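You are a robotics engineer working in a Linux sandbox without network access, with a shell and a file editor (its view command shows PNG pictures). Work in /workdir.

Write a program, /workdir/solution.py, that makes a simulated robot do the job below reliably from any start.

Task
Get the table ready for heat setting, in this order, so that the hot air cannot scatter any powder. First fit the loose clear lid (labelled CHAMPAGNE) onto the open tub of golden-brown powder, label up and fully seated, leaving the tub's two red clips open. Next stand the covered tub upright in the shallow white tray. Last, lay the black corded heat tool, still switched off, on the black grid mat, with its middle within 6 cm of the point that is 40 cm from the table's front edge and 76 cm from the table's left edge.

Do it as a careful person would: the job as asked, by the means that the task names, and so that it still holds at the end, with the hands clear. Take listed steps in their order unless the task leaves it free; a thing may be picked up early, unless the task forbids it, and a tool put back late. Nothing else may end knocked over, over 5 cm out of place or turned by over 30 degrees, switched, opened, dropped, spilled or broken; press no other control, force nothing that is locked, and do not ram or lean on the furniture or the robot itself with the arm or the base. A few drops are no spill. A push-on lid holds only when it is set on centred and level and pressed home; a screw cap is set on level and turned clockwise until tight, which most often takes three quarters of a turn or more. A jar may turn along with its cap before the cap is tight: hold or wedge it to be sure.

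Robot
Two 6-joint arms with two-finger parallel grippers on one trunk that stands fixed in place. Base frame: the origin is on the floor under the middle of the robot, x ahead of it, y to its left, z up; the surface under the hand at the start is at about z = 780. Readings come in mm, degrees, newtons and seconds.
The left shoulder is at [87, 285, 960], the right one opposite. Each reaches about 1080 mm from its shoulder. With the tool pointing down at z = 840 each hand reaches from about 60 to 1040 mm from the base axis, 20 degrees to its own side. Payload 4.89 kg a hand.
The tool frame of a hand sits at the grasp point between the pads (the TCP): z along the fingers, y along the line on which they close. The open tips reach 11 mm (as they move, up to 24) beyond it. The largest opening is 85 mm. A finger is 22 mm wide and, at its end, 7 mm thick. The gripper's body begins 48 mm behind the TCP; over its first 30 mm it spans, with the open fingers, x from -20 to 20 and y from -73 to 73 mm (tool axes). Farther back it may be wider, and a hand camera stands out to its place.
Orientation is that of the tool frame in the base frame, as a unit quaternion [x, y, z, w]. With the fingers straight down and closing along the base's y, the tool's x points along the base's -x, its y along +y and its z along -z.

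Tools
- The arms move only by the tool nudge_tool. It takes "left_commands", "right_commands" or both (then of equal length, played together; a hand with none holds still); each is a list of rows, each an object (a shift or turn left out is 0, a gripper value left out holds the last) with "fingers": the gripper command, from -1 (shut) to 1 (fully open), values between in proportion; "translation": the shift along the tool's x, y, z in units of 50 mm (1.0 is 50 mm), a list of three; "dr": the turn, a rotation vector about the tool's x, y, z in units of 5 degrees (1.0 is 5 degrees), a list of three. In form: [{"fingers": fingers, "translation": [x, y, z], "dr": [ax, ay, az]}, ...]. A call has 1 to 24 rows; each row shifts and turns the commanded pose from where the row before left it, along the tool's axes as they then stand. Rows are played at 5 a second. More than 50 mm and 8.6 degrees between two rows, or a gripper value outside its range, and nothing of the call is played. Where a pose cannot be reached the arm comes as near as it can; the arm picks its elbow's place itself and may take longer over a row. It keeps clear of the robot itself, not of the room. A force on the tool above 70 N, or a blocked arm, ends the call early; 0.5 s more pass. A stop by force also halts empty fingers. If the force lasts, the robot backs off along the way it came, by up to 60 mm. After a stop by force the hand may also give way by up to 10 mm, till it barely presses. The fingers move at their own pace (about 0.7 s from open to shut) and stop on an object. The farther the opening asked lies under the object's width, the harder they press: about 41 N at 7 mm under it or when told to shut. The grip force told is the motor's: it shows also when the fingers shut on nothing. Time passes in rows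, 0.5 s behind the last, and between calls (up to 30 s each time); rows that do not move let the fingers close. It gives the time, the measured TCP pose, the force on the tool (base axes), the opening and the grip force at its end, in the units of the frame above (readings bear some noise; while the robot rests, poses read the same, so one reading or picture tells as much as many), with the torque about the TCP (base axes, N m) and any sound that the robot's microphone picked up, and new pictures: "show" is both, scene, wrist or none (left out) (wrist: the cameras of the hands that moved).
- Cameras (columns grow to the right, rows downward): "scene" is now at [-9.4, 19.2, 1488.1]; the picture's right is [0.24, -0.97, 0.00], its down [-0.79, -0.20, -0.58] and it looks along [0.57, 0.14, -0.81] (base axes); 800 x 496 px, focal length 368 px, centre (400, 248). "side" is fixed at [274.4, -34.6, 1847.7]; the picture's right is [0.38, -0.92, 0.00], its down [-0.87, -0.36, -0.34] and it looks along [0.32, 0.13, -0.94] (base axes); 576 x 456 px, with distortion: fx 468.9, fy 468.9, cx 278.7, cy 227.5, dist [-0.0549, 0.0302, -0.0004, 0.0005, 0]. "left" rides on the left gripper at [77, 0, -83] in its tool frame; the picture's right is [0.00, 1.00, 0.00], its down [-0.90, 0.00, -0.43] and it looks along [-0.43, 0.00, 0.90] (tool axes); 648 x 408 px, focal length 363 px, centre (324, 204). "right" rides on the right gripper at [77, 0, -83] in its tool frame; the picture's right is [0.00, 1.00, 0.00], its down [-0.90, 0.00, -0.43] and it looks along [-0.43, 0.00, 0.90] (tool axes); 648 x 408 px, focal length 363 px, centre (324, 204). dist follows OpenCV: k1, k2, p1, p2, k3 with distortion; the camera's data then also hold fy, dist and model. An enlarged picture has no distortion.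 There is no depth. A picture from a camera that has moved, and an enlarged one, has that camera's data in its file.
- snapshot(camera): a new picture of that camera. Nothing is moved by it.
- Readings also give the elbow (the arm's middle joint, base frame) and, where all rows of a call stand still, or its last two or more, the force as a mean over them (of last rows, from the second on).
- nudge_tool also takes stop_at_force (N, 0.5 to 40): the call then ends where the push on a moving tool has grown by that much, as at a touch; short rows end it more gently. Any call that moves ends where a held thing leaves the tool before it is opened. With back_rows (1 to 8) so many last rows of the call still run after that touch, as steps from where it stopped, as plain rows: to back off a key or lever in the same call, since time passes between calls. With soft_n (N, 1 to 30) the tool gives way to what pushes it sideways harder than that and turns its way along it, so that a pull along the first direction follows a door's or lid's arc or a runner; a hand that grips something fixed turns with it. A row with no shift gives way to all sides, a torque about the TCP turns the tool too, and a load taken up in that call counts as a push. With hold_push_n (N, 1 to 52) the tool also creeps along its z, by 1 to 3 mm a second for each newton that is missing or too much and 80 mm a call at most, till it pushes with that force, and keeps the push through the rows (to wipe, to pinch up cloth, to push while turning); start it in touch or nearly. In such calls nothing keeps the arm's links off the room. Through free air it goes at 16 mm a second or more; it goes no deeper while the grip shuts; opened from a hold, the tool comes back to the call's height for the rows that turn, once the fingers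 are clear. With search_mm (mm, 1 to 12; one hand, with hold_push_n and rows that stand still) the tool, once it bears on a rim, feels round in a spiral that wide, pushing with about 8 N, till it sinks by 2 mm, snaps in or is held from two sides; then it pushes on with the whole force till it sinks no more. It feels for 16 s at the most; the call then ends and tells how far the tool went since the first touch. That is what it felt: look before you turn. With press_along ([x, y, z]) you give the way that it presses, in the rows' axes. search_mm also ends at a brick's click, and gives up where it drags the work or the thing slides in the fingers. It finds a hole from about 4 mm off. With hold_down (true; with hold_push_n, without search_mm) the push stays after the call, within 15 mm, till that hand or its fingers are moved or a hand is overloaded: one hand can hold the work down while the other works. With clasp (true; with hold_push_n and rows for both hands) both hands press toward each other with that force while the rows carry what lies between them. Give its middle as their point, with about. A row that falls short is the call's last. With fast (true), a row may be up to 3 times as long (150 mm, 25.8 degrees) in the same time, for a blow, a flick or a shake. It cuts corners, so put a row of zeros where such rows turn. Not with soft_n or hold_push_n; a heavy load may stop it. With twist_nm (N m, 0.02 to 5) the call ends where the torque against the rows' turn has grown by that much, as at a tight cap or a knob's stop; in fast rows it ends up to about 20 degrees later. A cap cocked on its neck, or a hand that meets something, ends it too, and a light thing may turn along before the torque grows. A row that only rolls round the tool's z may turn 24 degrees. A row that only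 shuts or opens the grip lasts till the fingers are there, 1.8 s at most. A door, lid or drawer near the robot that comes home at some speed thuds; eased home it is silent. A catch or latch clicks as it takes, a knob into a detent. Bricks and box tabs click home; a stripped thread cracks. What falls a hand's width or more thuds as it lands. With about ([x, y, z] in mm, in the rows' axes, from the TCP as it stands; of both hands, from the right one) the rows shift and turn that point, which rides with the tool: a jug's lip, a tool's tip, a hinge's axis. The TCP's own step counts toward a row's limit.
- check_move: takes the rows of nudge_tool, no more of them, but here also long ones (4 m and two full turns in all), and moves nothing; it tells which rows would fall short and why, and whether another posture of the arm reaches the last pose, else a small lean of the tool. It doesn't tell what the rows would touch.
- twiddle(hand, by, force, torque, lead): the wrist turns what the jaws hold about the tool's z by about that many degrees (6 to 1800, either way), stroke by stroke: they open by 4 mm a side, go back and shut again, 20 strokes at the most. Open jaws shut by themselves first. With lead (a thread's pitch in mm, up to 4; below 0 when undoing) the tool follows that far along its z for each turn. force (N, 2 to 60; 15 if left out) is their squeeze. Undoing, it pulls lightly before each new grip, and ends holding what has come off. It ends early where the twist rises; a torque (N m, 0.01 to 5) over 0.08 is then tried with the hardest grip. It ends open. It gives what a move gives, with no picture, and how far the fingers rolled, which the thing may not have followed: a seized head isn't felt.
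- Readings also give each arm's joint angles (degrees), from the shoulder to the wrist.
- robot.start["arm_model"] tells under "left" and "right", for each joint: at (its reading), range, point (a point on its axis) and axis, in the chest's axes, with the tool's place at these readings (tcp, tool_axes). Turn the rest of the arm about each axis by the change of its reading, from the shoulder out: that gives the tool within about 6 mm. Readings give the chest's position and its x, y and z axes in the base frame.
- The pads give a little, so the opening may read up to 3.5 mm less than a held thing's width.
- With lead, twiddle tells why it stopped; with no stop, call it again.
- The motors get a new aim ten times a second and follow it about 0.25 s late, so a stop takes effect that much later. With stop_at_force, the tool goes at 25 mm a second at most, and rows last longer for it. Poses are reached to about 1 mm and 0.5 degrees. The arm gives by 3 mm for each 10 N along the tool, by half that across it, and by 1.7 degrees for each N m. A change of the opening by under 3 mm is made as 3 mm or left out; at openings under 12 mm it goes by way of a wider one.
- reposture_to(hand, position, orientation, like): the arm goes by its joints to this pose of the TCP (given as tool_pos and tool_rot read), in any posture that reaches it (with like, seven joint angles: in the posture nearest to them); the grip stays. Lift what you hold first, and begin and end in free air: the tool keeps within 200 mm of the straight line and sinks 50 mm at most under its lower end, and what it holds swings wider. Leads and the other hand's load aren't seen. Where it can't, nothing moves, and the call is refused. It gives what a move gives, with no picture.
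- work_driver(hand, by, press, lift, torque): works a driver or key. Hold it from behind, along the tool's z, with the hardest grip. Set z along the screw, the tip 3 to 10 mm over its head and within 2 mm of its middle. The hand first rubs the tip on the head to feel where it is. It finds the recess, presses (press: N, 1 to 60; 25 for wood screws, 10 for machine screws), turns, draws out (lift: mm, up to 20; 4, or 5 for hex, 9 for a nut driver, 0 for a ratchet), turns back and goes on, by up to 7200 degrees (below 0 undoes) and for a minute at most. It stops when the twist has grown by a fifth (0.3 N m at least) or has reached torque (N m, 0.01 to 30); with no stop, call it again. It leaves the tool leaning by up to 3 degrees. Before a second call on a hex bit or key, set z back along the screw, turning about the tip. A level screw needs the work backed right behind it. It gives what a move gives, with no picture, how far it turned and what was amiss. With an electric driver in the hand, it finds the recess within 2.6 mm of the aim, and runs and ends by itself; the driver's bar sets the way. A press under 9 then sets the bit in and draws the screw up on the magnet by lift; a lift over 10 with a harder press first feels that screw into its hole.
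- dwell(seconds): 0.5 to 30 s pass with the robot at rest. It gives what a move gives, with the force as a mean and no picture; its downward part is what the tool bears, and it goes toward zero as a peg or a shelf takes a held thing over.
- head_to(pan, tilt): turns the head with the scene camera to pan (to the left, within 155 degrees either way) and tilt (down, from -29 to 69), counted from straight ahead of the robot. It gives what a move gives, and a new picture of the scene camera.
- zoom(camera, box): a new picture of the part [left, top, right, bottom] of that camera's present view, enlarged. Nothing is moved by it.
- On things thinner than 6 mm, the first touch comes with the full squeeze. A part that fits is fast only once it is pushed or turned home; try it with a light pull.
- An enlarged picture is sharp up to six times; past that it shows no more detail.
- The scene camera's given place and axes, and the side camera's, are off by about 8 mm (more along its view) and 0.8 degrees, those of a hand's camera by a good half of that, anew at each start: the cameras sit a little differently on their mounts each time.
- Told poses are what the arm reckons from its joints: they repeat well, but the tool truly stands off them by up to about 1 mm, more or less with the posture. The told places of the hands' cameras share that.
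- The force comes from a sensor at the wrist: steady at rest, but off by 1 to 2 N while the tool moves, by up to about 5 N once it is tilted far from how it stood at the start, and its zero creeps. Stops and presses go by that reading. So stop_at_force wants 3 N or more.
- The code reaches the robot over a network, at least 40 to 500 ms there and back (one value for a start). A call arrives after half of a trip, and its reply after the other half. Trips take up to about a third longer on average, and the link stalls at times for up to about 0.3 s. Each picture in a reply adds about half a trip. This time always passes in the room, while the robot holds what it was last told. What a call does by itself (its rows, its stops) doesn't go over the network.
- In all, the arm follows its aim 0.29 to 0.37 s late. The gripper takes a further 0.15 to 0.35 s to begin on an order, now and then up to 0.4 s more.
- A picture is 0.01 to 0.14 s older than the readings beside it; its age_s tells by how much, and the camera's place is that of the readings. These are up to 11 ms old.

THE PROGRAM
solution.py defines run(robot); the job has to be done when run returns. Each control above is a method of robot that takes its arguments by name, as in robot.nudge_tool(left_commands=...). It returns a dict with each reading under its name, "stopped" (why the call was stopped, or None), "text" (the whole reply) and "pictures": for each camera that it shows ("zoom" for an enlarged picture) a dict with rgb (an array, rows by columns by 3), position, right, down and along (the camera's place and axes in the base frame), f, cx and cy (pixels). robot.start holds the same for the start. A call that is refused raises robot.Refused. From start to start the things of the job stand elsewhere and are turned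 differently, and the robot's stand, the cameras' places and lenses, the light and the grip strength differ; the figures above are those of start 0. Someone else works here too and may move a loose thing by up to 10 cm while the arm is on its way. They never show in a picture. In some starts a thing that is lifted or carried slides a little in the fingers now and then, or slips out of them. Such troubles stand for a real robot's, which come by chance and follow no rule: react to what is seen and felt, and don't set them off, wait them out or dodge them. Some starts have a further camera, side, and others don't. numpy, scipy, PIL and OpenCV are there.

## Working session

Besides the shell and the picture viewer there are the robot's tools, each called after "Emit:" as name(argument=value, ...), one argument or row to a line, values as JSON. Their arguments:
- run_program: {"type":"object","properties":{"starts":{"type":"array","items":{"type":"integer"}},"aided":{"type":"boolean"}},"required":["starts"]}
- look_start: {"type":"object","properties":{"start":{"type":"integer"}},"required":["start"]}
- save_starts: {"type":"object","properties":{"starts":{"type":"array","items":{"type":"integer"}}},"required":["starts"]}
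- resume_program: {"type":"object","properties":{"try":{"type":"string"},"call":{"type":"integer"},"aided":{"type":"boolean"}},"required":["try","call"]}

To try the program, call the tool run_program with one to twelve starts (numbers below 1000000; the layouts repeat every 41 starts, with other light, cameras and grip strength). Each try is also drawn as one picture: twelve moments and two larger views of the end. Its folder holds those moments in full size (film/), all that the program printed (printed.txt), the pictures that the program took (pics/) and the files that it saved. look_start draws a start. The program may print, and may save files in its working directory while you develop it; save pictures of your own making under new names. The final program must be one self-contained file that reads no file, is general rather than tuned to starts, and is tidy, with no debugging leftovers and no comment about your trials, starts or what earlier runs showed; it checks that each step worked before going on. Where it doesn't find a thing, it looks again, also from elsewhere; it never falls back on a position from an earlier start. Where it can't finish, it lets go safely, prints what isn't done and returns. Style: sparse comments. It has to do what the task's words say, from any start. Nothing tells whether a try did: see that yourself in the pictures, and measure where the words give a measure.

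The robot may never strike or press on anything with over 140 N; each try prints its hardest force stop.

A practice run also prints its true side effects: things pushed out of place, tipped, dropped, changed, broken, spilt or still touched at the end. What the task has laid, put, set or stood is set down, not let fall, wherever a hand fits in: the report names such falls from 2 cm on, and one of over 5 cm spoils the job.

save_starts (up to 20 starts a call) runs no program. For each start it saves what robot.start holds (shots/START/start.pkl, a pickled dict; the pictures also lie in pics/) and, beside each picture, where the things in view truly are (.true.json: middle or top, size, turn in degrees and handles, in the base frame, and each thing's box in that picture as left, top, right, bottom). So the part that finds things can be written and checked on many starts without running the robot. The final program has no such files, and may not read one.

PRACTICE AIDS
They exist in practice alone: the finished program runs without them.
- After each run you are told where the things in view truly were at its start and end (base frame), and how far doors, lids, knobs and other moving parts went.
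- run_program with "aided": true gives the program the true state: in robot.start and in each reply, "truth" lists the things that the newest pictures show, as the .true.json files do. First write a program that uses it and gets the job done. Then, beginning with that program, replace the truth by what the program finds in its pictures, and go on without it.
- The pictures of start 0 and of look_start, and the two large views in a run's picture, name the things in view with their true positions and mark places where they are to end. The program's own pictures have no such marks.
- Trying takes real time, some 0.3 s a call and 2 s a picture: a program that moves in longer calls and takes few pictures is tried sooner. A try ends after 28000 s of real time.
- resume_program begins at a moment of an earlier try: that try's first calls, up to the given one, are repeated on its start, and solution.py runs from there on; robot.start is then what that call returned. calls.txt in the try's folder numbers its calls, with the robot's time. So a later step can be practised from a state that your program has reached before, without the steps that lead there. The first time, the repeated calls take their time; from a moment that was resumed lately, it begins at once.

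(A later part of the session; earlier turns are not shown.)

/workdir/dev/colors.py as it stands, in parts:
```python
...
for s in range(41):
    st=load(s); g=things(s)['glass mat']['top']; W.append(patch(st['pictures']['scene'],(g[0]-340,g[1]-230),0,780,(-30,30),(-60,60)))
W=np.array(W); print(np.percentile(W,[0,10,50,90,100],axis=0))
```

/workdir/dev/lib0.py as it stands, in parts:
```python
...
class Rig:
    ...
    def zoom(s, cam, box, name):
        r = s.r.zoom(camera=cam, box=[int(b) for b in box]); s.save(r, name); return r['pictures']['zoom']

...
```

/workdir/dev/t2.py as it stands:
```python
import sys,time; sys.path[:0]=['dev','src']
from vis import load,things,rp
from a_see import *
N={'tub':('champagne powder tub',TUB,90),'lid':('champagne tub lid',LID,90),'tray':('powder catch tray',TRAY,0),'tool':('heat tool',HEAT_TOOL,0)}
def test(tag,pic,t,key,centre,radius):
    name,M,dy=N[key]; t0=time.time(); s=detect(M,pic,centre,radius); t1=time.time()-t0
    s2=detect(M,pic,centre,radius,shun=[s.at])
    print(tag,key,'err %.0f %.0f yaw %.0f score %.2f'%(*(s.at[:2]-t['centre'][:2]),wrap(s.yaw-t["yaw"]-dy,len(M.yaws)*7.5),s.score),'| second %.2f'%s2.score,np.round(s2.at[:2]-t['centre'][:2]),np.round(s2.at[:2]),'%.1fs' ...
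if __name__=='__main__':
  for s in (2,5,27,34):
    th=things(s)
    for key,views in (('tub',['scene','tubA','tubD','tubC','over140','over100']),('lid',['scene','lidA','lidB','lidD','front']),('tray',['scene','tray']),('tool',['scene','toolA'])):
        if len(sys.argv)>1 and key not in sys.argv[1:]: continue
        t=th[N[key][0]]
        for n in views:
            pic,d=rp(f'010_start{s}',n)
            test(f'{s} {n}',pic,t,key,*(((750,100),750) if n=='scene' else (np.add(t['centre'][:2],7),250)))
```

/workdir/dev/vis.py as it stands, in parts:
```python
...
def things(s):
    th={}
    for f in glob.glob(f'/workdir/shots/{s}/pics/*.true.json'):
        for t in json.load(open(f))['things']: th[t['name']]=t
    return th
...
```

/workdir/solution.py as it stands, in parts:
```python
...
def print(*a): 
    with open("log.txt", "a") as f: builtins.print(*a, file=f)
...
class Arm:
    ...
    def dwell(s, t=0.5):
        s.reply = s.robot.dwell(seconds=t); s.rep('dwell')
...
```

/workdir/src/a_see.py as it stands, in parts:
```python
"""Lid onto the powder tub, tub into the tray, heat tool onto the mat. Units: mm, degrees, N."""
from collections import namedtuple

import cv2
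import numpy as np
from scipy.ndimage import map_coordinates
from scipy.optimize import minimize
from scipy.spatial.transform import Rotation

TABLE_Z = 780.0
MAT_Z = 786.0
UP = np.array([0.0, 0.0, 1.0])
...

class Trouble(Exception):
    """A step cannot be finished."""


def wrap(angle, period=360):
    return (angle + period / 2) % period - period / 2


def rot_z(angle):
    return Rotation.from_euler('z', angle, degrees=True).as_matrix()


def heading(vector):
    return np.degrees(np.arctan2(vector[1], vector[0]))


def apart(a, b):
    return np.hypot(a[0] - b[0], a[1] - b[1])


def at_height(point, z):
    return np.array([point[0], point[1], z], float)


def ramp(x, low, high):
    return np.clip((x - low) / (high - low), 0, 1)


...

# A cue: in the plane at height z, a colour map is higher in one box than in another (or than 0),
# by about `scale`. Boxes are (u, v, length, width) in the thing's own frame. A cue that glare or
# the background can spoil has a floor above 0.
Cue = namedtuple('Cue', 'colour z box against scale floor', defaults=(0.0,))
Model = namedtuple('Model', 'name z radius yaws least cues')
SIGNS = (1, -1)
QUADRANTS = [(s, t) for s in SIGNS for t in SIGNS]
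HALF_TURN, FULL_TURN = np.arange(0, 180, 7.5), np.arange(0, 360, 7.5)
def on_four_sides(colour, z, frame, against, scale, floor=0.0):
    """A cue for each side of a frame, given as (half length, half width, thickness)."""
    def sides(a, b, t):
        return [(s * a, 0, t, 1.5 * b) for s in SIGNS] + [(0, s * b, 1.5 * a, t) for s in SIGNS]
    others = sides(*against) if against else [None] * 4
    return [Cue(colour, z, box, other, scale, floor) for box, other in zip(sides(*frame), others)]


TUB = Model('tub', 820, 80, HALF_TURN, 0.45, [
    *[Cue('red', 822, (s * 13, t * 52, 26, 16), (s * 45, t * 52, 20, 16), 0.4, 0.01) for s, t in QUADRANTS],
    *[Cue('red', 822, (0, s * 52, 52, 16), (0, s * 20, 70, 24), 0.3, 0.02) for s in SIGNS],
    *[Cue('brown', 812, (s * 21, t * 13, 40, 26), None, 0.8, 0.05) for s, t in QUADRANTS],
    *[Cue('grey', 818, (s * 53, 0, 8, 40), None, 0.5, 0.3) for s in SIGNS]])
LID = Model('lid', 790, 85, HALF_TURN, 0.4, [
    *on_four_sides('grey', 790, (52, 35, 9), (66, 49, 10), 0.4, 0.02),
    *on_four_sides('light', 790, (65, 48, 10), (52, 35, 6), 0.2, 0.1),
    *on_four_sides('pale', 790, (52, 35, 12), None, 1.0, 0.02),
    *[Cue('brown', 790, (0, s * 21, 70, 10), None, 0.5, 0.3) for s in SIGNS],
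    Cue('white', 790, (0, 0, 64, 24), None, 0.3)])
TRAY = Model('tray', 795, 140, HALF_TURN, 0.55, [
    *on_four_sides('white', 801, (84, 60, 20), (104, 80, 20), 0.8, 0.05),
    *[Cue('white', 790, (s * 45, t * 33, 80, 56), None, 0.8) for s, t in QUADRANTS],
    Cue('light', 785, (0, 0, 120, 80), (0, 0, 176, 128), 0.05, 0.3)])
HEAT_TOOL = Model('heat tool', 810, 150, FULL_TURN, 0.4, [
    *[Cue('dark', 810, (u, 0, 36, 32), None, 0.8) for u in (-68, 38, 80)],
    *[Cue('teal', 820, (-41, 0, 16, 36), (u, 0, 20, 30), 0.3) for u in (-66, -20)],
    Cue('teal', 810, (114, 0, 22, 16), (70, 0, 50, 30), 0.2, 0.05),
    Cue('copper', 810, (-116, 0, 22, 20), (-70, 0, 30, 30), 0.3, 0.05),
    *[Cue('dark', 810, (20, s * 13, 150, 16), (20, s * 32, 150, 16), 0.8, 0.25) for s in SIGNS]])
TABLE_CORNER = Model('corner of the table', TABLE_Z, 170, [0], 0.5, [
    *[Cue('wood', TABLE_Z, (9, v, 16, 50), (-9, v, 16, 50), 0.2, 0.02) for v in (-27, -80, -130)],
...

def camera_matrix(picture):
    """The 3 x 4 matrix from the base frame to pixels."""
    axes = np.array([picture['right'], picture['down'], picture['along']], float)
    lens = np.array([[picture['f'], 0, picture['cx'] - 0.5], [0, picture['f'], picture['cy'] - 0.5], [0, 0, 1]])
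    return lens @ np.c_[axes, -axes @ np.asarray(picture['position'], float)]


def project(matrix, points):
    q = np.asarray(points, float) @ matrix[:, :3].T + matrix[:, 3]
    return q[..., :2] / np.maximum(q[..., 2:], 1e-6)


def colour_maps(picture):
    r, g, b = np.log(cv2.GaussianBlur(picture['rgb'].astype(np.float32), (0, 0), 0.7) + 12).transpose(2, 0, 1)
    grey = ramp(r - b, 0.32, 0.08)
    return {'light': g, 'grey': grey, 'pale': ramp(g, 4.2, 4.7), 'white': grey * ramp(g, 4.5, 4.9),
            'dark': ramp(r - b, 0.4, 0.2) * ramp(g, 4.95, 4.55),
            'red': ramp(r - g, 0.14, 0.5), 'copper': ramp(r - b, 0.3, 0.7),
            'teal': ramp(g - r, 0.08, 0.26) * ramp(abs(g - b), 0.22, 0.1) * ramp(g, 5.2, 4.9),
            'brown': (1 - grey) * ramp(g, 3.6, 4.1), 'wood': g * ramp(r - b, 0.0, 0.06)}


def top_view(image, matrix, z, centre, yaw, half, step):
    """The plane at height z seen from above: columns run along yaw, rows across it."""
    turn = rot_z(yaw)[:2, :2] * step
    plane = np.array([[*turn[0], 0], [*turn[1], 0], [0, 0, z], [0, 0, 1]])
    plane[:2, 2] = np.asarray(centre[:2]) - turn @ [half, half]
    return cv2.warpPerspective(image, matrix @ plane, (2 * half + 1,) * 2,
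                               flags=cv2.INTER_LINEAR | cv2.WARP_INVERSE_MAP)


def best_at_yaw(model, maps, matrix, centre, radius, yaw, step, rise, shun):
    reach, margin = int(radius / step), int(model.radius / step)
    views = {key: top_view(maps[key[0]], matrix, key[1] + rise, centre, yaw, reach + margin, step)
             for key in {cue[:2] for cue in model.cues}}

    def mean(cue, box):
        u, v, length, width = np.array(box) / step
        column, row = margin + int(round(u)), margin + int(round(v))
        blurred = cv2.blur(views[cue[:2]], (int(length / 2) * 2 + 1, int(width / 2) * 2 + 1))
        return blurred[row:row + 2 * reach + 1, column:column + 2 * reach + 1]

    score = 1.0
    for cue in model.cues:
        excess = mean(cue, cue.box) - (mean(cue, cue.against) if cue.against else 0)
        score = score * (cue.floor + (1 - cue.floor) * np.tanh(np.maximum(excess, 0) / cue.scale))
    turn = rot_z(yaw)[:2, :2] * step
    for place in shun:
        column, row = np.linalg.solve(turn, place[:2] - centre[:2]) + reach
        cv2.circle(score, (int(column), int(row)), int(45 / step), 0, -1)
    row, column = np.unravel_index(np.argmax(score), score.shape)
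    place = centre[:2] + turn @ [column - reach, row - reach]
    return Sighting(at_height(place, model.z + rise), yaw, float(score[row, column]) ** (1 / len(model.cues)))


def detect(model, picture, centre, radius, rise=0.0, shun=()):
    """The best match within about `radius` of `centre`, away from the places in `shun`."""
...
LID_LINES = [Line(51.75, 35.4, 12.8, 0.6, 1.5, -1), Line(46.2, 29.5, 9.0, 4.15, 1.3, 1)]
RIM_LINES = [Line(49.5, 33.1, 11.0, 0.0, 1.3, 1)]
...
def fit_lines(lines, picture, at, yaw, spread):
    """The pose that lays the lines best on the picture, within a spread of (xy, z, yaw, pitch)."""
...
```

```bash
cd /workdir; python3 - <<'E'
s=open('src/a_see.py').read()
s=s.replace("""'brown': (1 - grey) * ramp(g, 3.6, 4.1), 'wood': g * ramp(r - b, 0.0, 0.06)}""","""'brown': (1 - grey) * ramp(g, 3.6, 4.1) * ramp(r - g, 0.42, 0.3)}""")
a=s.index("TABLE_CORNER = "); b=s.index("def camera_matrix")
s=s[:a]+'''

def table_edge(boxes, outward, floor):
    """Along an edge the table is lighter than the wooden floor beside it."""
    cues = []
    for box in boxes:
        beside = np.add(box, (*outward, 0, 0))
        cues += [Cue('light', TABLE_Z, box, tuple(beside), 0.25, floor),
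                 Cue('brown', TABLE_Z, box, None, 0.4, floor), Cue('brown', TABLE_Z, tuple(beside), None, 0.4, floor)]
    return cues


TABLE_CORNER = Model("table's corner", TABLE_Z, 170, [0], 0.6,
                     table_edge([(9, v, 16, 50) for v in (-27, -80, -130)], (-18, 0), 0.02)
                     + table_edge([(u, -9, 50, 16) for u in (27, 80, 130)], (0, 18), 0.02))
TABLE_FRONT = Model("table's front edge", TABLE_Z, 170, [0], 0.6,
                    table_edge([(9, v, 16, 60) for v in (-120, -60, 0, 60, 120)], (-18, 0), 0.1))


'''+s[b:]
s=s.replace("""    turn = rot_z(yaw)[:2, :2] * step
    for place in shun:""","""    turn = rot_z(yaw)[:2, :2] * step
    score *= cv2.circle(np.zeros_like(score), (reach, reach), reach, 1, -1)
    for place in shun:""")
s=s.replace("int(45 / step), 0, -1)","int(80 / step), 0, -1)")
s=s.replace('''class Trouble(Exception):
    """A step cannot be finished."""
''','''class Setback(Exception):
    """A step went wrong and may be tried again."""


class Missing(Exception):
    """A thing was not found anywhere."""
''')
s=s.replace("from scipy.ndimage import map_coordinates\nfrom scipy.optimize import minimize\n","")
s=s.replace("for s in SIGNS]])\n\n\n\ndef","for s in SIGNS]])\n\n\ndef")
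open('src/a_see.py','w').write(s)
E
cat > src/b_arm.py <<'E'


# ---------------------------------------------------------------- the arms

CAMERA_MOUNT = np.array([77.0, 0.0, -83.0])
CAMERA_AXIS = np.array([-0.43, 0.0, 0.903])
OPEN = 85.0


def attitude(yaw, lean=0.0):
    """Fingers down and closing across yaw; a positive lean swings the tips towards yaw."""
    return Rotation.from_euler('ZY', [yaw, 180 - lean], degrees=True).as_matrix()


class Arm:
    def __init__(self, robot, side):
        self.robot, self.side, self.reply = robot, side, robot.start
        self.sign = 1 if side == 'left' else -1
        self.base = np.array([60.0, 420.0 * self.sign, 960.0])
        self.rest = np.array([430.0, 780.0, 1110.0] if side == 'left' else [450.0, -600.0, 1100.0])
        self.asked = OPEN
        self.held_width = None
        self.camera_error = None

    def read(self, name):
        return np.array(self.reply[f'{self.side}_{name}'], float)

    @property
    def at(self):
        return self.read('tool_pos')

    @property
    def rotation(self):
        return Rotation.from_quat(self.read('tool_rot')).as_matrix()

    @property
    def yaw(self):
        return self.nearest_yaw(self.at, heading(self.rotation[:, 1]) - 90, 360)

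    @property
    def lean(self):
        fingers = rot_z(-self.yaw) @ self.rotation[:, 2]
        return np.degrees(np.arctan2(fingers[0], -fingers[2]))

    def bearing(self, point):
        return heading(point - self.base)

    def nearest_yaw(self, point, yaw, period=180):
        """The equivalent of yaw that twists the wrist least."""
        return self.bearing(point) + wrap(yaw - self.bearing(point), period)

    def reaches(self, at, yaw=0.0, lean=0.0, spare=15.0):
        fingers = attitude(yaw, lean)[:, 2]
        wrist = at - 242 * fingers - self.base
        span = np.hypot(*wrist[:2])
        if span < 280:
            return False
        plane = rot_z(heading(wrist) + self.sign * np.degrees(np.arcsin(134 / span)))[:, 0]
        tilt = np.arctan2(fingers @ plane, -fingers[2])
        stretch = np.hypot(np.sqrt(span ** 2 - 134 ** 2) - 100 * np.cos(tilt), wrist[2] - 100 * np.sin(tilt))
        return stretch < 817 - spare

    def play(self, rows, **options):
        """Plays the rows; False if they were stopped."""
        for first in range(0, len(rows), 24):
            part = [dict(row, fingers=self.asked / 42.5 - 1) for row in rows[first:first + 24]]
            self.reply = self.robot.nudge_tool(**{f'{self.side}_commands': part}, **options)
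            stopped = self.reply['stopped']
            if self.held_width is not None and ('left the tool' in (stopped or '')
                                                or self.read('opening') < self.held_width - 5):
                self.held_width = None
                raise Setback('it slipped out of the hand')
            if stopped:
                return False
        return True

    def rows_to(self, at, yaw, lean, step):
        start, end = np.array([*self.at, self.yaw, self.lean]), np.array([*at, yaw, lean])
        change = end - start
        count = int(max(np.linalg.norm(change[:3]) / step, np.linalg.norm(change[3:]) / min(7.5, step / 4 + 1))) + 1
        rows, rotation = [], self.rotation
        for k in range(1, count + 1):
            following = attitude(*(start + change * k / count)[3:])
            turn = Rotation.from_matrix(rotation.T @ following).as_rotvec(degrees=True)
            rows.append({'translation': list(rotation.T @ change[:3] / count / 50), 'dr': list(turn / 5)})
            rotation = following
        return rows

    def go(self, at, yaw=None, lean=None, step=45.0, within=4.0):
        """A straight move through free air, corrected until the hand is there."""
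        yaw = self.yaw if yaw is None else yaw
        lean = self.lean if lean is None else lean
        for _ in range(3):
            if not self.play(self.rows_to(at, yaw, lean, step)):
                raise Setback(f'the {self.side} arm was stopped')
            if np.linalg.norm(self.at - at) < within:
                return
        if np.linalg.norm(self.at - at) > 4:
            raise Setback(f'the {self.side} arm fell short')

    def to_height(self, z, step=45.0):
        self.go(at_height(self.at, z), step=step)

    def travel(self, at, yaw, lean=0.0):
        """Goes there with an empty hand, clear of the things on the table."""
        if self.at[2] < 875:
            self.to_height(880)
        if at[2] < 875:
            self.go(at_height(at, 880), yaw, lean)
        self.go(at, yaw, lean)

    def park(self):
        if apart(self.at, self.rest) > 10:
            if self.at[2] < 950:
                self.travel(at_height(self.at + (self.base - self.at) * 0.1, 1000), self.yaw)
            self.go(self.rest, self.bearing(self.rest), 0)

    def lower(self, z, force=4.0, step=3.0):
        """Goes straight down to z, or until it bears on something; True if it does."""
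        drop = self.at[2] - z
        count = int(abs(drop) / step) + 1
        return not self.play([{'translation': list(self.rotation.T @ UP * -drop / count / 50)}] * count,
                             stop_at_force=force)

    def grip(self, opening):
        self.held_width = None
        if opening != self.asked:
            self.asked = opening
            self.play([{}])

    def take(self, opening, least, most):
        self.grip(opening)
        if not least < self.read('opening') < most:
            raise Setback('the fingers missed it')
        self.held_width = self.read('opening')

    def load(self):
        self.reply = self.robot.dwell(seconds=1.5)
        return -self.read('ft_force')[2]

    def picture(self):
        picture = dict(self.robot.snapshot(camera=self.side)['pictures'][self.side])
        if self.camera_error is not None:
            picture['position'] = picture['position'] - self.rotation @ self.camera_error
        return picture

    def view_pose(self, point):
        """A pose that has the point in the middle of the hand camera's picture, or None."""
        yaw = self.bearing(point)
        for lean in (0, 10, 20, 30):
            at = point - attitude(yaw, lean) @ (CAMERA_MOUNT + 330 * CAMERA_AXIS)
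            if self.reaches(at, yaw, lean):
                return at, yaw, lean
        return None
E
cat > src/c_job.py <<'E'


# ---------------------------------------------------------------- the job

FROM_FRONT, FROM_LEFT = 400.0, 760.0
LID_HEIGHT, RIM_HEIGHT, COVERED_HEIGHT = 12.0, 42.0, 45.0
LID_GRIP = 5.0            # the TCP over the lid's top
TOOL_GRIP = 33.0          # the grip behind the heat tool's middle, clear of its switch
TOOL_GRIP_HEIGHT = 34.0
CORD_YAW = -75.0          # the socket is at the table's back right
CORD_CLEAR_Z = 1150.0     # from here the cord hangs over the small things instead of sweeping them


class Job:
    def __init__(self, robot):
        self.robot = robot
        self.left, self.right = Arm(robot, 'left'), Arm(robot, 'right')
        self.last_seen = {}
        self.scene = self.corner = self.goal = self.midway = None

    def use(self, arm):
        (self.right if arm is self.left else self.left).park()
        return arm

    def release(self):
        """Sets down whatever is held and lifts the hands clear."""
        for arm in (self.left, self.right):
            if arm.held_width is not None:
                with suppress(Setback):
                    arm.lower(TABLE_Z + 10, step=5)
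            arm.grip(min(OPEN, arm.read('opening') + 24))
            if arm.at[2] < 875:
                with suppress(Setback):
                    arm.to_height(880, step=25)
            arm.grip(OPEN)

    # ------------------------------------------------------------ looking

    def overview(self):
        self.left.park()
        self.right.park()
        self.scene = self.robot.head_to(pan=0, tilt=48)['pictures']['scene']

    def zoom_on(self, place):
        matrix = camera_matrix(self.scene)
        width = np.ptp(project(matrix, [place + (0, s * 300, 0) for s in SIGNS])[:, 0])
        half = np.array([width / 2, width * 0.315])
        middle = np.clip(project(matrix, place), half, self.scene['rgb'].shape[1::-1] - half)
        box = [int(v) for v in (*(middle - half), *(middle + half))]
        return self.robot.zoom(camera='scene', box=box)['pictures']['zoom']

    def candidates(self, model):
        """Places on the table that look like the thing from the head, best first."""
        tried = []
        for _ in range(6):
            place = detect(model, self.scene, self.corner + (400, -900, 0), 800, shun=tried).at
            tried.append(place)
            if 0 < place[0] - self.corner[0] < 850 and 0 < self.corner[1] - place[1] < 1600:
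                seen = detect(model, self.zoom_on(place), place, 60)
                note('candidate', model.name, place, seen)
                if seen.score > model.least - 0.1:
                    yield seen.at

    def guesses(self, model):
        if model.name in self.last_seen:
            yield self.last_seen[model.name]
        self.overview()
        yield from self.candidates(model)
        for k, v in enumerate(range(-450, -1600, -220)):
            for u in (130, 360, 590)[::(-1) ** k]:
                yield at_height(self.corner + (u, v, 0), model.z)

    def inspect(self, model, place):
        """A close look with a hand camera at what lies around a place."""
        for _ in range(3):
            arms = [self.right, self.left] if model is HEAT_TOOL and place[1] < -100 else [self.left, self.right]
            arm = next((arm for arm in arms if arm.view_pose(place)), None)
            if arm is None:
                return None
            self.use(arm).travel(*arm.view_pose(place))
            picture = arm.picture()
            seen = detect(model, picture, place, 170)
            note('inspect', model.name, place, seen)
            if seen.score < model.least - 0.15:
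                return None
            if apart(seen.at, place) < 40:
                return self.confirm(model, picture, seen)
            place = seen.at
        return None

    def confirm(self, model, picture, seen):
        if seen.score < model.least:
            return None
        if model is LID:
            fit = fit_lines(LID_LINES, picture, at_height(seen.at, TABLE_Z + LID_HEIGHT), seen.yaw, (8, 8, 6, 0))
            note('confirm', fit)
            return fit if fit.score > 0.25 else None
        return seen

    def find(self, model):
        for place in self.guesses(model):
            seen = self.inspect(model, place)
            if seen:
                self.last_seen[model.name] = seen.at
                return seen
        raise Missing(f'the {model.name} was not found')

    def find_edge(self, model, places):
        arm = self.use(self.left)
        for place in np.array(places, float):
            arm.travel(place + (70, -130, 340), 90, -10)
            seen = detect(model, arm.picture(), place, 200)
            note('edge', seen)
            if seen.score > model.least:
                return seen.at
        raise Missing(f'the {model.name} was not found')

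    def survey(self):
        """Measures the place for the heat tool from the table's edges and gets a first sight of the things."""
        self.corner = self.find_edge(TABLE_CORNER, [(x, y, TABLE_Z) for y in (950, 1100, 800) for x in (360, 260, 480)])
        self.overview()
        for model in (LID, TUB, TRAY, HEAT_TOOL):
            place = next(self.candidates(model), None)
            if place is not None:
                self.last_seen[model.name] = place
        front = self.find_edge(TABLE_FRONT, [self.corner - (0, d, 0) for d in (950, 800, 550)])
        along = (front - self.corner) / apart(front, self.corner)
        self.goal = at_height(self.corner + FROM_LEFT * along + FROM_FRONT * np.cross(UP, along), MAT_Z)
        self.midway = np.array([self.goal[0] - 10, 10, MAT_Z])
        note('goal', self.goal, self.corner, front)

    def measure_lid(self, at, yaw):
        """The lid's pose from straight above."""
        arm = self.use(self.left)
        arm.travel(at + UP * 60, arm.nearest_yaw(at, yaw))
        fit = fit_lines(LID_LINES, arm.picture(), at, arm.yaw, (8, 8, 7, 0))
        note('lid', fit)
        if fit.score < 0.45:
            raise Setback('the lid is not where it was')
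        return fit

    def calibrate(self, lid):
        """Seen with the hand turned both ways, the lid shows how far the camera sits off its place."""
        arm, fits = self.use(self.left), []
        for side in SIGNS:
            arm.travel(lid.at + UP * 90, arm.bearing(lid.at) + side * 90)
            fits.append(fit_lines(LID_LINES, arm.picture(), lid.at, lid.yaw, (12, 8, 4, 0)))
        note('calibrate', fits)
        error = (fits[1].at - fits[0].at) / 2
        error[2] = (fits[0].at[2] + fits[1].at[2]) / 2 - TABLE_Z - LID_HEIGHT
        if min(fit.score for fit in fits) < 0.4 or np.hypot(*error[:2]) > 12:
            raise Setback('the lid is not where it was')
        arm.camera_error = arm.rotation.T @ error
        return fits[1]._replace(at=fits[1].at - error)

    # ------------------------------------------------------------ the lid

    def take_by_lid(self, lid):
        arm = self.left
        lid = self.measure_lid(lid.at, lid.yaw)
        arm.go(lid.at + UP * 20, lid.yaw, 0, within=0.8)
        arm.lower(lid.at[2] + LID_GRIP)
        if arm.at[2] > lid.at[2] + LID_GRIP + 3:
            arm.camera_error = None
            raise Setback('a finger came down on the lid')
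        arm.take(68, 74, 82)
        return lid

    def choose_pinch(self, tub):
        """The most upright grip on an end wall or a corner of the tub that an arm reaches."""
        spots = [((49, 0, 0), 0), ((44, 28, 0), 45), ((44, -28, 0), -45)]
        options = []
        for arm, lean, end, (spot, facing) in product((self.left, self.right), range(0, 46, 5), (0, 180), spots):
            wall = tub.at + rot_z(tub.yaw + end) @ spot
            yaw = arm.nearest_yaw(wall, tub.yaw + facing + 90)
            rotation = attitude(yaw, lean)
            at = at_height(wall - rotation @ (lean / 4, 0, 24), tub.at[2] - 9 - (rotation @ (11, 0, 24))[2])
            if arm.reaches(at, yaw, lean, 8) and arm.reaches(at + UP * 40, yaw, lean, 8):
                options.append((lean + abs(facing) / 4 + 15 * (arm is self.right), arm, at, yaw, lean))
        if not options:
            raise Missing('the tub is out of reach')
        return min(options, key=lambda option: option[0])[1:]

    def fetch_tub(self, tub):
        """Brings the open tub nearer by its wall, level and just clear of the mat."""
        tub = tub._replace(at=at_height(tub.at, MAT_Z + RIM_HEIGHT))
        arm, at, yaw, lean = self.choose_pinch(tub)
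        note('pinch', arm.side, at, yaw, lean)
        self.use(arm).grip(30)
        arm.travel(at + UP * 40, yaw, lean)
        seen = detect(TUB, arm.picture(), tub.at, 130)
        note('before pinch', seen)
        if apart(seen.at, tub.at) > 20:
            raise Setback('the tub is not where it was')
        if arm.lower(at[2]):
            raise Setback('a finger came down on the tub')
        arm.take(0, -2, 14)
        spot = self.goal if arm is self.left else self.midway
        try:
            arm.to_height(at[2] + 14, step=4)
            arm.go(at_height(spot + at - tub.at, at[2] + 14), step=15)
            arm.lower(at[2] - 1, step=2)
        finally:
            self.last_seen[TUB.name] = at_height(arm.at - at + tub.at, TUB.z)
        self.release()

    def measure_rim(self, tub):
        arm = self.use(self.left)
        at = at_height(tub.at, MAT_Z + RIM_HEIGHT)
        arm.travel(at + UP * 36, arm.nearest_yaw(at, tub.yaw))
        rim = fit_lines(RIM_LINES, arm.picture(), at, arm.yaw, (9, 9, 8, 0))
        note('rim', rim)
        if rim.score < 0.35:
            raise Setback('the tub is not where it was')
        return rim

    def seat_lid(self, rim):
        """Presses the held lid onto the rim; False if it does not go home."""
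        arm = self.left
        arm.go(rim.at + UP * 75, rim.yaw, step=25)
        picture = arm.picture()
        tub = detect(TUB, picture, rim.at, 130)
        note('hover', tub)
        if apart(tub.at, rim.at) > 14:
            return False
        lid = fit_lines(LID_LINES, picture, arm.at - UP * 8, arm.yaw, (9, 9, 5, 12))
        note('held', lid, arm.at, arm.yaw)
        if abs(lid.pitch) > 2.5:
            arm.go(arm.at, lean=arm.lean + lid.pitch)
            picture = arm.picture()
        lid = fit_lines(LID_LINES, picture, lid.at, lid.yaw, (3, 3, 2, 0))
        note('held', lid)
        if lid.score < 0.35:
            return False
        twist = rim.yaw - lid.yaw
        home = rim.at + UP * (COVERED_HEIGHT - RIM_HEIGHT) + rot_z(twist) @ (arm.at - lid.at)
        yaw, lean = arm.yaw + twist, arm.lean
        for u, v in [(0, 0), (1, 0), (-1, 0), (0, 1), (0, -1), *QUADRANTS]:
            arm.go(home + rot_z(yaw) @ (1.6 * u, 1.6 * v, 15), yaw, lean, step=20, within=0.5)
            arm.lower(home[2] + 2, force=5, step=1.5)
            note('touch', u, v, arm.at - home)
            if arm.at[2] < home[2] + 4.5:
                arm.lower(home[2] - 9, force=22, step=1)
                note('press', arm.at - home)
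                arm.to_height(home[2], step=3)
                return True
            arm.to_height(home[2] + 15, step=5)
        return False

    def fit_lid(self):
        arm = self.left
        if arm.camera_error is None:
            self.calibrate(self.find(LID))
        tub = self.find(TUB)
        if not arm.reaches(tub.at + UP * 90, spare=25):
            self.fetch_tub(tub)
            tub = self.find(TUB)
            if not arm.reaches(tub.at + UP * 90, spare=25):
                raise Setback('the tub is still too far away')
        rim = self.measure_rim(tub)
        lid = self.take_by_lid(self.find(LID))
        try:
            arm.to_height(870, step=12)
            seated = self.seat_lid(rim)
            if not seated:
                arm.to_height(880, step=12)
                arm.go(at_height(lid.at, 870), lid.yaw, 0, step=25)
        finally:
            self.last_seen[LID.name] = at_height(arm.at, LID.z)
        if not seated:
            raise Setback('the lid did not go onto the tub')
        self.release()

    # ------------------------------------------------------------ the tray

    def find_covered_tub(self):
        tub = self.find(COVERED_TUB)
        return tub._replace(at=at_height(tub.at, MAT_Z + COVERED_HEIGHT - 2))

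    def stand_tub(self):
        arm = self.left
        tray = self.find(TRAY)
        lid = self.take_by_lid(self.find_covered_tub())
        top = TABLE_Z + COVERED_HEIGHT + LID_GRIP
        try:
            arm.to_height(top + 36, step=6)
            note('load', arm.load(), detect(TUB, arm.picture(), arm.at, 40, rise=arm.at[2] - 836))
            arm.go(at_height(tray.at, top + 36), arm.nearest_yaw(tray.at, tray.yaw), step=20)
            note('tray', detect(TRAY, self.zoom_on(tray.at), tray.at, 140), tray)
            arm.lower(top - 6, step=2)
            note('floor', arm.at)
        finally:
            self.last_seen[TUB.name] = at_height(arm.at, TUB.z)
        self.release()
        note('check', self.find_covered_tub(), self.find(TRAY))

    # ------------------------------------------------------------ the heat tool

    def carry_tool(self, tool):
        """Takes the heat tool to its place, or to where the other arm can take over."""
        grip = tool.at + rot_z(tool.yaw) @ (TOOL_GRIP, 0, 0)
        arm = self.use(self.left if self.left.reaches(grip + UP * 80, spare=40) else self.right)
        place = self.goal if arm is self.left else self.midway
        place = place + rot_z(CORD_YAW) @ (TOOL_GRIP, 0, 0)
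        turn = wrap(CORD_YAW - tool.yaw)
        yaw = min((arm.nearest_yaw(grip, tool.yaw + end, 360) for end in (0, 180)),
                  key=lambda yaw: max(abs(yaw - arm.bearing(grip)), abs(yaw + turn - arm.bearing(place))))
        arm.grip(66)
        arm.travel(grip + UP * 70, yaw)
        seen = detect(HEAT_TOOL_MIDDLE, arm.picture(), tool.at, 30)
        note('above tool', seen, tool)
        surface = MAT_Z if tool.at[1] > self.goal[1] - 365 else TABLE_Z
        if arm.lower(surface + TOOL_GRIP_HEIGHT, step=5):
            raise Setback('a finger came down on the heat tool')
        arm.take(33, 37, 50)
        try:
            arm.to_height(grip[2] + 55, step=12)
            above = at_height(place, CORD_CLEAR_Z)
            for point, angle in ((at_height(grip, CORD_CLEAR_Z), yaw), (above, yaw + turn)):
                while not arm.reaches(point, spare=30):
                    point = point + at_height(arm.base - point, 0) * 0.02
                arm.go(point, angle, step=25)
            arm.go(place + UP * (TOOL_GRIP_HEIGHT + 40), step=20)
            arm.lower(place[2] + TOOL_GRIP_HEIGHT - 10, force=8)
        finally:
            self.last_seen[HEAT_TOOL.name] = at_height(arm.at, HEAT_TOOL.z)
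        self.release()

    def lay_tool(self):
        for _ in range(4):
            tool = self.find(HEAT_TOOL)
            if apart(tool.at, self.goal) < 30:
                return
            self.carry_tool(tool)
        raise Setback('the heat tool is not at its place')


def attempt(job, step, tries=6):
    for left in reversed(range(tries)):
        try:
            return step()
        except Setback as why:
            note('SETBACK', step.__name__, why)
            job.release()
            if not left:
                raise


def run(robot):
    job = Job(robot)
    steps = [(job.survey, 'measuring the table'), (job.fit_lid, 'fitting the lid'),
             (job.stand_tub, 'standing the tub in the tray'), (job.lay_tool, 'laying the heat tool on the mat')]
    for done, (step, _) in enumerate(steps):
        try:
            attempt(job, step)
        except (Setback, Missing, robot.Refused) as why:
            job.release()
            print(f'Not done: {", ".join(name for _, name in steps[done:])} ({why}).')
            break
    else:
        print('Done.')
    with suppress(Setback):
        job.left.park()
        job.right.park()
E
python3 - <<'E'
s=open('/workdir/src/a_see.py').read()
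s=s.replace("from collections import namedtuple\n","from collections import namedtuple\nfrom contextlib import suppress\nfrom itertools import product\n")
s=s.replace("LID = Model('lid'","COVERED_TUB = TUB._replace(least=0.4)\nLID = Model('lid'")
s=s.replace("TUB = Model('tub', 820, 80, HALF_TURN, 0.45","TUB = Model('tub', 820, 80, HALF_TURN, 0.7")
s=s.replace("HALF_TURN, 0.4, [\n    *on_four","HALF_TURN, 0.58, [\n    *on_four").replace("HALF_TURN, 0.55, [","HALF_TURN, 0.7, [").replace("FULL_TURN, 0.4, [","FULL_TURN, 0.6, [")
s=s.replace("for s in SIGNS]])\n\n\ndef table_edge","for s in SIGNS]])\nHEAT_TOOL_MIDDLE = HEAT_TOOL._replace(cues=[cue for cue in HEAT_TOOL.cues if abs(cue.box[0]) < 75])\n\n\ndef table_edge")
open('/workdir/src/a_see.py','w').write(s)
E
cat > src/z_dev.py <<'E'


# ==== development harness
import builtins as _b, traceback as _tb, time as _time
np.set_printoptions(precision=1, suppress=True, linewidth=200)
def _fmt(a):
    if isinstance(a, tuple) and hasattr(a, '_fields'): return '(' + ' '.join(_fmt(v) for v in a) + ')'
    if isinstance(a, list): return '[' + ', '.join(_fmt(v) for v in a) + ']'
    if isinstance(a, (float, np.floating)): return '%.2f' % a
    return str(a)
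def note(*a):
    with open('log.txt', 'a') as f: _b.print('  #', *[_fmt(v) for v in a], file=f)
    if a[0] == 'SETBACK': _b.print(*a)
class _Proxy:
    def __init__(s, r): s._r, s.start, s.Refused, s.n = r, r.start, r.Refused, 0
    def __getattr__(s, name):
        def call(**k):
            r = getattr(s._r, name)(**k); s.n += 1
            side = 'right' if 'right_commands' in k else 'left'
            extra = [l[:110] for l in r['text'].split('\n') if not l.startswith(('left', 'right', 'time', 'chest', 'head', 'taken'))]
            line = f'{s.n} {name}'
            if name in ('nudge_tool', 'dwell'):
                line = f"{s.n} {side[0].upper()} t{r['time']} {r[side + '_tool_pos']} F{r[side + '_ft_force']} o{r[side + '_opening']} g{r[side + '_gripper_force']} {k.get('stop_at_force', '')} {extra or ''}"
            else: line += f" {k}"
            with open('log.txt', 'a') as f:
                _b.print(line, file=f)
                for t in r.get('truth', []) if r.get('pictures') else []:
                    if t['name'] in ('champagne powder tub', 'champagne tub lid', 'heat tool', 'powder catch tray'): _b.print('      T', t['name'], t.get('centre'), t.get('yaw'), file=f)
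            return r
        return call
_run = run
def run(robot):
    t0 = _time.time()
    try: _run(_Proxy(robot))
    except Exception: _b.print(_tb.format_exc()[-1500:])
    note('real time', _time.time() - t0)
E
cat > build.py <<'E'
import sys,re
s=''.join(open(f'/workdir/src/{n}.py').read() for n in ('a_see','b_arm','c_job'))
if 'final' in sys.argv:
    s=re.sub(r'^ *note\(.*\n','',s,flags=re.M)
else: s+=open('/workdir/src/z_dev.py').read()
open('/workdir/solution.py','w').write(s); compile(s,'solution.py','exec'); print(len(s.splitlines()),'lines')
E
python3 build.py; python3 dev/t4.py | grep "corner\|front"; python3 dev/t2.py tub | grep scene
```

```text
778 lines
2 corner [ 1. -1.  0.] 0.0 0.9562458197618361
2 front [  3. -44.   0.] 0.0 0.9898158775249674
5 corner [-12.96  99.95   0.  ] 1.0 0.9392185409040217
5 front [-72. 200.   0.] 0.0 0.9850407085654396
27 corner [ 0. -4.  0.] 0.0 0.9504772155189191
27 front [1. 5. 0.] 0.0 0.9895470399021614
34 corner [ 5. -6.  0.] 0.0 0.9541032800083319
34 front [ 29. -26.   0.] 0.0 0.985350726468362
2 scene tub err 8 6 yaw -1 score 0.92 | second 0.82 [ 425. -125.] [1154.   54.] 0.5s
5 scene tub err -7 -1 yaw -2 score 0.92 | second 0.85 [335.  64.] [1119.   99.] 0.5s
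27 scene tub err -9 3 yaw 2 score 0.91 | second 0.82 [ 304. -278.] [1125.    8.] 0.5s
34 scene tub err 4 -2 yaw -1 score 0.93 | second 0.81 [ 371. -289.] [1046.   44.] 0.6s
```

```bash
cd /workdir; python3 - <<'E'
s=open('src/a_see.py').read()
s=s.replace("""# A cue: in the plane at height z, a colour map is higher in one box than in another (or than 0),
# by about `scale`.""","""# A cue: in the plane at height z, a colour map is higher in one box than in another (or than a number),
# by about `scale`.""")
s=s.replace("[None] * 4","[0] * 4").replace(", None, 0.",", 0, 0.").replace("(52, 35, 12), None,","(52, 35, 12), 0,")
s=s.replace("(mean(cue, cue.against) if cue.against else 0)","(cue.against if np.isscalar(cue.against) else mean(cue, cue.against))")
s=s.replace("""Cue('brown', TABLE_Z, box, 0, 0.4, floor), Cue('brown', TABLE_Z, tuple(beside), 0, 0.4, floor)]""","""Cue('brown', TABLE_Z, box, 0.5, 0.3, floor), Cue('brown', TABLE_Z, tuple(beside), 0.7, 0.2, floor)]""")
s=s.replace("{'light': g,","{'light': np.maximum(g - 4.3, 0),")
a=s.index("TUB = Model("); b=s.index("LID = Model(")
s=s[:a]+'''CLIPS = [*[Cue('red', 822, (s * 13, t * 52, 26, 16), (s * 45, t * 52, 20, 16), 0.4, 0.01) for s, t in QUADRANTS],
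         *[Cue('red', 822, (0, s * 52, 52, 16), (0, s * 20, 70, 24), 0.3, 0.02) for s in SIGNS],
         *[Cue('grey', 818, (s * 53, 0, 8, 40), 0, 0.5, 0.3) for s in SIGNS]]
TUB = Model('tub', 820, 80, HALF_TURN, 0.7, CLIPS + [
    Cue('brown', 812, (s * 19, t * 12, 36, 24), 0.5, 0.3, 0.02) for s, t in QUADRANTS])
COVERED_TUB = Model('tub', 820, 80, HALF_TURN, 0.5, CLIPS + [
    Cue('brown', 812, (s * 21, t * 13, 40, 26), 0, 0.6, 0.1) for s, t in QUADRANTS])
'''+s[b:]
open('src/a_see.py','w').write(s)
s=open('src/c_job.py').read()
s=s.replace("tub = detect(TUB, picture, rim.at, 130)","tub = detect(COVERED_TUB, picture, rim.at, 130)").replace("detect(TUB, arm.picture(), arm.at, 40","detect(COVERED_TUB, arm.picture(), arm.at, 40")
open('src/c_job.py','w').write(s)
E
python3 build.py; python3 dev/t4.py | grep "corner\|front"; python3 dev/t2.py tub | grep -v over
```

```text
779 lines
2 corner [ 1. -1.  0.] 0.0 0.9122221624480389
2 front [  3. -41.   0.] 0.0 0.947734442873064
5 corner [-10.95   2.98   0.  ] 1.0 0.784177320157876
5 front [   0.17 -104.04    0.  ] -2.0 0.88652715213046
27 corner [ 0. -2.  0.] 0.0 0.88023754354627
27 front [2. 9. 0.] 0.0 0.947417469590309
34 corner [ 5. -5.  0.] 0.0 0.9016410215201036
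34 front [  30. -141.    0.] 0.0 0.7031151689551352
2 scene tub err 7 5 yaw -1 score 0.95 | second 0.85 [ 425. -125.] [1154.   54.] 0.5s
2 tubA tub err 4 -1 yaw 0 score 0.96 | second 0.35 [-90. -59.] [639. 120.] 0.1s
2 tubD tub err -1 -3 yaw 0 score 0.94 | second 0.39 [-93. -46.] [636. 133.] 0.1s
2 tubC tub err -2 -2 yaw 2 score 0.96 | second 0.27 [-85. -64.] [644. 115.] 0.1s
5 scene tub err -6 1 yaw -0 score 0.94 | second 0.80 [331.  64.] [1115.   99.] 0.6s
5 tubA tub err 4 5 yaw -2 score 0.97 | second 0.17 [-23. -90.] [761. -55.] 0.1s
5 tubD tub err 6 -3 yaw -4 score 0.96 | second 0.23 [-30. -88.] [754. -53.] 0.1s
5 tubC tub err 4 1 yaw -2 score 0.97 | second 0.18 [-103.  -34.] [681.   1.] 0.1s
27 scene tub err -9 3 yaw 2 score 0.94 | second 0.84 [ 303. -278.] [1124.    8.] 0.6s
27 tubA tub err -0 1 yaw 0 score 0.97 | second 0.23 [ 71. 218.] [892. 504.] 0.1s
27 tubD tub err -2 0 yaw 4 score 0.94 | second 0.49 [203. 153.] [1024.  439.] 0.1s
27 tubC tub err -6 -1 yaw 2 score 0.95 | second 0.10 [52. 36.] [873. 322.] 0.1s
34 scene tub err 4 -2 yaw -1 score 0.95 | second 0.83 [ 370. -289.] [1045.   44.] 0.6s
34 tubA tub err 1 -0 yaw -1 score 0.96 | second 0.31 [106. 241.] [781. 574.] 0.1s
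34 tubD tub err -1 -1 yaw -4 score 0.94 | second 0.23 [-103.  -12.] [572. 321.] 0.1s
34 tubC tub err -5 -2 yaw -4 score 0.80 | second 0.21 [-106.  -23.] [569. 310.] 0.1s
```

```bash
cd /workdir; sed -i 's/for d in (950, 800, 550)/for d in (1050, 850, 550)/' src/c_job.py; python3 build.py
```

```text
779 lines
```

Emit:
run_program(
  starts=[0,1],
  aided=true,
)

```text
start 0: the program ran to its end; ended at 288 s after 179 calls; force stops 0; side effects: none; picture: runs/011_start0/film.png
truly, at the start (base frame, mm): champagne powder tub middle [871.0, 128.0, 807.0], turned -154.0 degrees; powder catch tray middle [488.0, 383.0, 791.0], turned 116.0 degrees; heat tool middle [522.0, -269.0, 805.0], turned -117.0 degrees; glass mat top [740.0, 245.0, 786.0], turned -90.0 degrees; dandelion seed stamp middle [718.0, 406.0, 788.0], turned -90.0 degrees; big dandelion stamp middle [729.0, 419.0, 788.0], turned -90.0 degrees; thank you stamp middle [700.0, 469.0, 788.0], turned -90.0 degrees; powder spoon middle [650.0, -185.0, 787.0], turned 82.0 degrees; second dandelion stamp middle [730.0, 438.0, 788.0], turned -90.0 degrees; love stamp middle [718.0, 477.0, 788.0], turned -90.0 degrees; small word stamp middle [765.0, 425.0, 788.0], turned -90.0 degrees; hello stamp middle [739.0, 491.0, 788.0], turned -90.0 degrees; clear stamp sheet middle [758.0, 467.0, 786.0], turned -66.0 degrees; puffball stamp middle [783.0, 432.0, 788.0], turned -90.0 degrees; heat tool switch middle [521.0, -272.0, 835.0], slid to 0.0 (shut 0.0, open 8.0); wish stamp middle [776.0, 501.0, 788.0], turned -90.0 degrees
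truly, at the end (base frame, mm): champagne powder tub middle [486.0, 380.0, 805.0], turned -153.0 degrees; powder catch tray middle [488.0, 383.0, 791.0], turned 116.0 degrees; heat tool middle [522.0, -269.0, 805.0], turned -117.0 degrees; glass mat top [740.0, 245.0, 786.0], turned -90.0 degrees; kraft gift tag middle [660.0, 815.0, 780.0], its own corners [[635.0, 841.0, 780.0], [640.0, 771.0, 780.0], [686.0, 775.0, 780.0], [681.0, 844.0, 780.0]], 100% lying open; blank cream card middle [665.0, 700.0, 780.0], its own corners [[635.0, 747.0, 780.0], [629.0, 657.0, 780.0], [695.0, 653.0, 780.0], [701.0, 742.0, 780.0]], 100% lying open; white gift tag middle [660.0, 925.0, 780.0], its own corners [[640.0, 955.0, 780.0], [634.0, 885.0, 780.0], [679.0, 881.0, 780.0], [686.0, 951.0, 780.0]], 100% lying open; heat tool switch middle [521.0, -272.0, 835.0], slid to 0.0 (shut 0.0, open 8.0); fine brush middle [635.0, -360.0, 785.0], turned -88.0 degrees; heat tool cord middle [750.0, -484.0, 789.0]; blank black card middle [665.0, 585.0, 780.0], its own corners [[630.0, 624.0, 780.0], [634.0, 542.0, 780.0], [700.0, 546.0, 780.0], [696.0, 628.0, 780.0]], 100% lying open
truly, parts that move: heat tool switch slides from 0 (shut) to 8 (open) mm: 0 at the start, 0 to 0 on the way, 0 at the end; right clip turns from 0 (shut) to 95 (open) degrees: 96 at the start, 96 to 96 on the way, 96 at the end; left clip turns from 0 (shut) to 95 (open) degrees: 62 at the start, 62 to 66.1 on the way, 66.1 at the end; buttons tub left clip turns from 0 (shut) to 95 (open) degrees: -0 at the start, -0 to -0 on the way, -0 at the end; spare tub left clip turns from 0 (shut) to 95 (open) degrees: -0 at the start, -0 to -0 on the way, -0 at the end; stamp cleaner spray trigger turns from 0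 (shut) to 20 (open) degrees: -0 at the start, -0 to -0 on the way, -0 at the end
SETBACK stand_tub the left arm fell short
Not done: standing the tub in the tray, laying the heat tool on the mat (the tray was not found).

start 1: the program ran to its end; ended at 412 s after 206 calls; force stops 0; side effects: none; picture: runs/011_start1/film.png
truly, at the start (base frame, mm): champagne powder tub middle [1064.0, 140.0, 807.0], turned -50.0 degrees; powder catch tray middle [486.0, 410.0, 791.0], turned 167.0 degrees; heat tool middle [796.0, -352.0, 805.0], turned -97.0 degrees; glass mat top [790.0, 245.0, 786.0], turned -90.0 degrees; powder spoon middle [700.0, -185.0, 787.0], turned 82.0 degrees; heat tool switch middle [795.0, -355.0, 835.0], slid to 0.0 (shut 0.0, open 8.0); fine brush middle [685.0, -360.0, 785.0], turned -88.0 degrees; champagne tub lid middle [570.0, 0.0, 786.0], turned -65.0 degrees; clear ink lid middle [895.0, -185.0, 793.0], turned -86.0 degrees; clear ink pad middle [895.0, -185.0, 787.0], turned -86.0 degrees; long acrylic block middle [885.0, -290.0, 789.0], turned -87.0 degrees; big dandelion stamp middle [779.0, 419.0, 788.0], turned -90.0 degrees; birthday stamp middle [885.0, -290.0, 781.0], turned 93.0 degrees; second dandelion stamp middle [780.0, 438.0, 788.0], turned -90.0 degrees; love stamp middle [768.0, 477.0, 788.0], turned -90.0 degrees; clear stamp sheet middle [808.0, 467.0, 786.0], turned -66.0 degrees
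truly, at the end (base frame, mm): champagne powder tub middle [787.0, 235.0, 807.0], turned -50.0 degrees; powder catch tray middle [486.0, 410.0, 791.0], turned 167.0 degrees; heat tool middle [796.0, -352.0, 805.0], turned -97.0 degrees; glass mat top [790.0, 245.0, 786.0], turned -90.0 degrees; kraft gift tag middle [710.0, 815.0, 780.0], its own corners [[685.0, 841.0, 780.0], [690.0, 771.0, 780.0], [736.0, 775.0, 780.0], [731.0, 844.0, 780.0]], 100% lying open; blank cream card middle [715.0, 700.0, 780.0], its own corners [[685.0, 747.0, 780.0], [679.0, 657.0, 780.0], [745.0, 653.0, 780.0], [751.0, 742.0, 780.0]], 100% lying open
truly, parts that move: heat tool switch slides from 0 (shut) to 8 (open) mm: 0 at the start, 0 to 0 on the way, 0 at the end; left clip turns from 0 (shut) to 95 (open) degrees: 62 at the start, 62 to 62 on the way, 62 at the end; right clip turns from 0 (shut) to 95 (open) degrees: 96 at the start, 96 to 96 on the way, 96 at the end; buttons tub left clip turns from 0 (shut) to 95 (open) degrees: -0 at the start, -0 to -0 on the way, -0 at the end; spare tub left clip turns from 0 (shut) to 95 (open) degrees: -0 at the start, -0 to -0 on the way, -0 at the end; buttons tub right clip turns from 0 (shut) to 95 (open) degrees: -0 at the start, -0 to -0 on the way, -0 at the end; spare tub right clip turns from 0 (shut) to 95 (open) degrees: -0 at the start, -0 to -0 on the way, -0 at the end; stamp cleaner spray trigger turns from 0 (shut) to 20 (open) degrees: -0 at the start, -0 to -0 on the way, -0 at the end
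SETBACK fit_lid it slipped out of the hand
SETBACK fit_lid the lid is not where it was
Not done: fitting the lid, standing the tub in the tray, laying the heat tool on the mat (the lid was not found).
```

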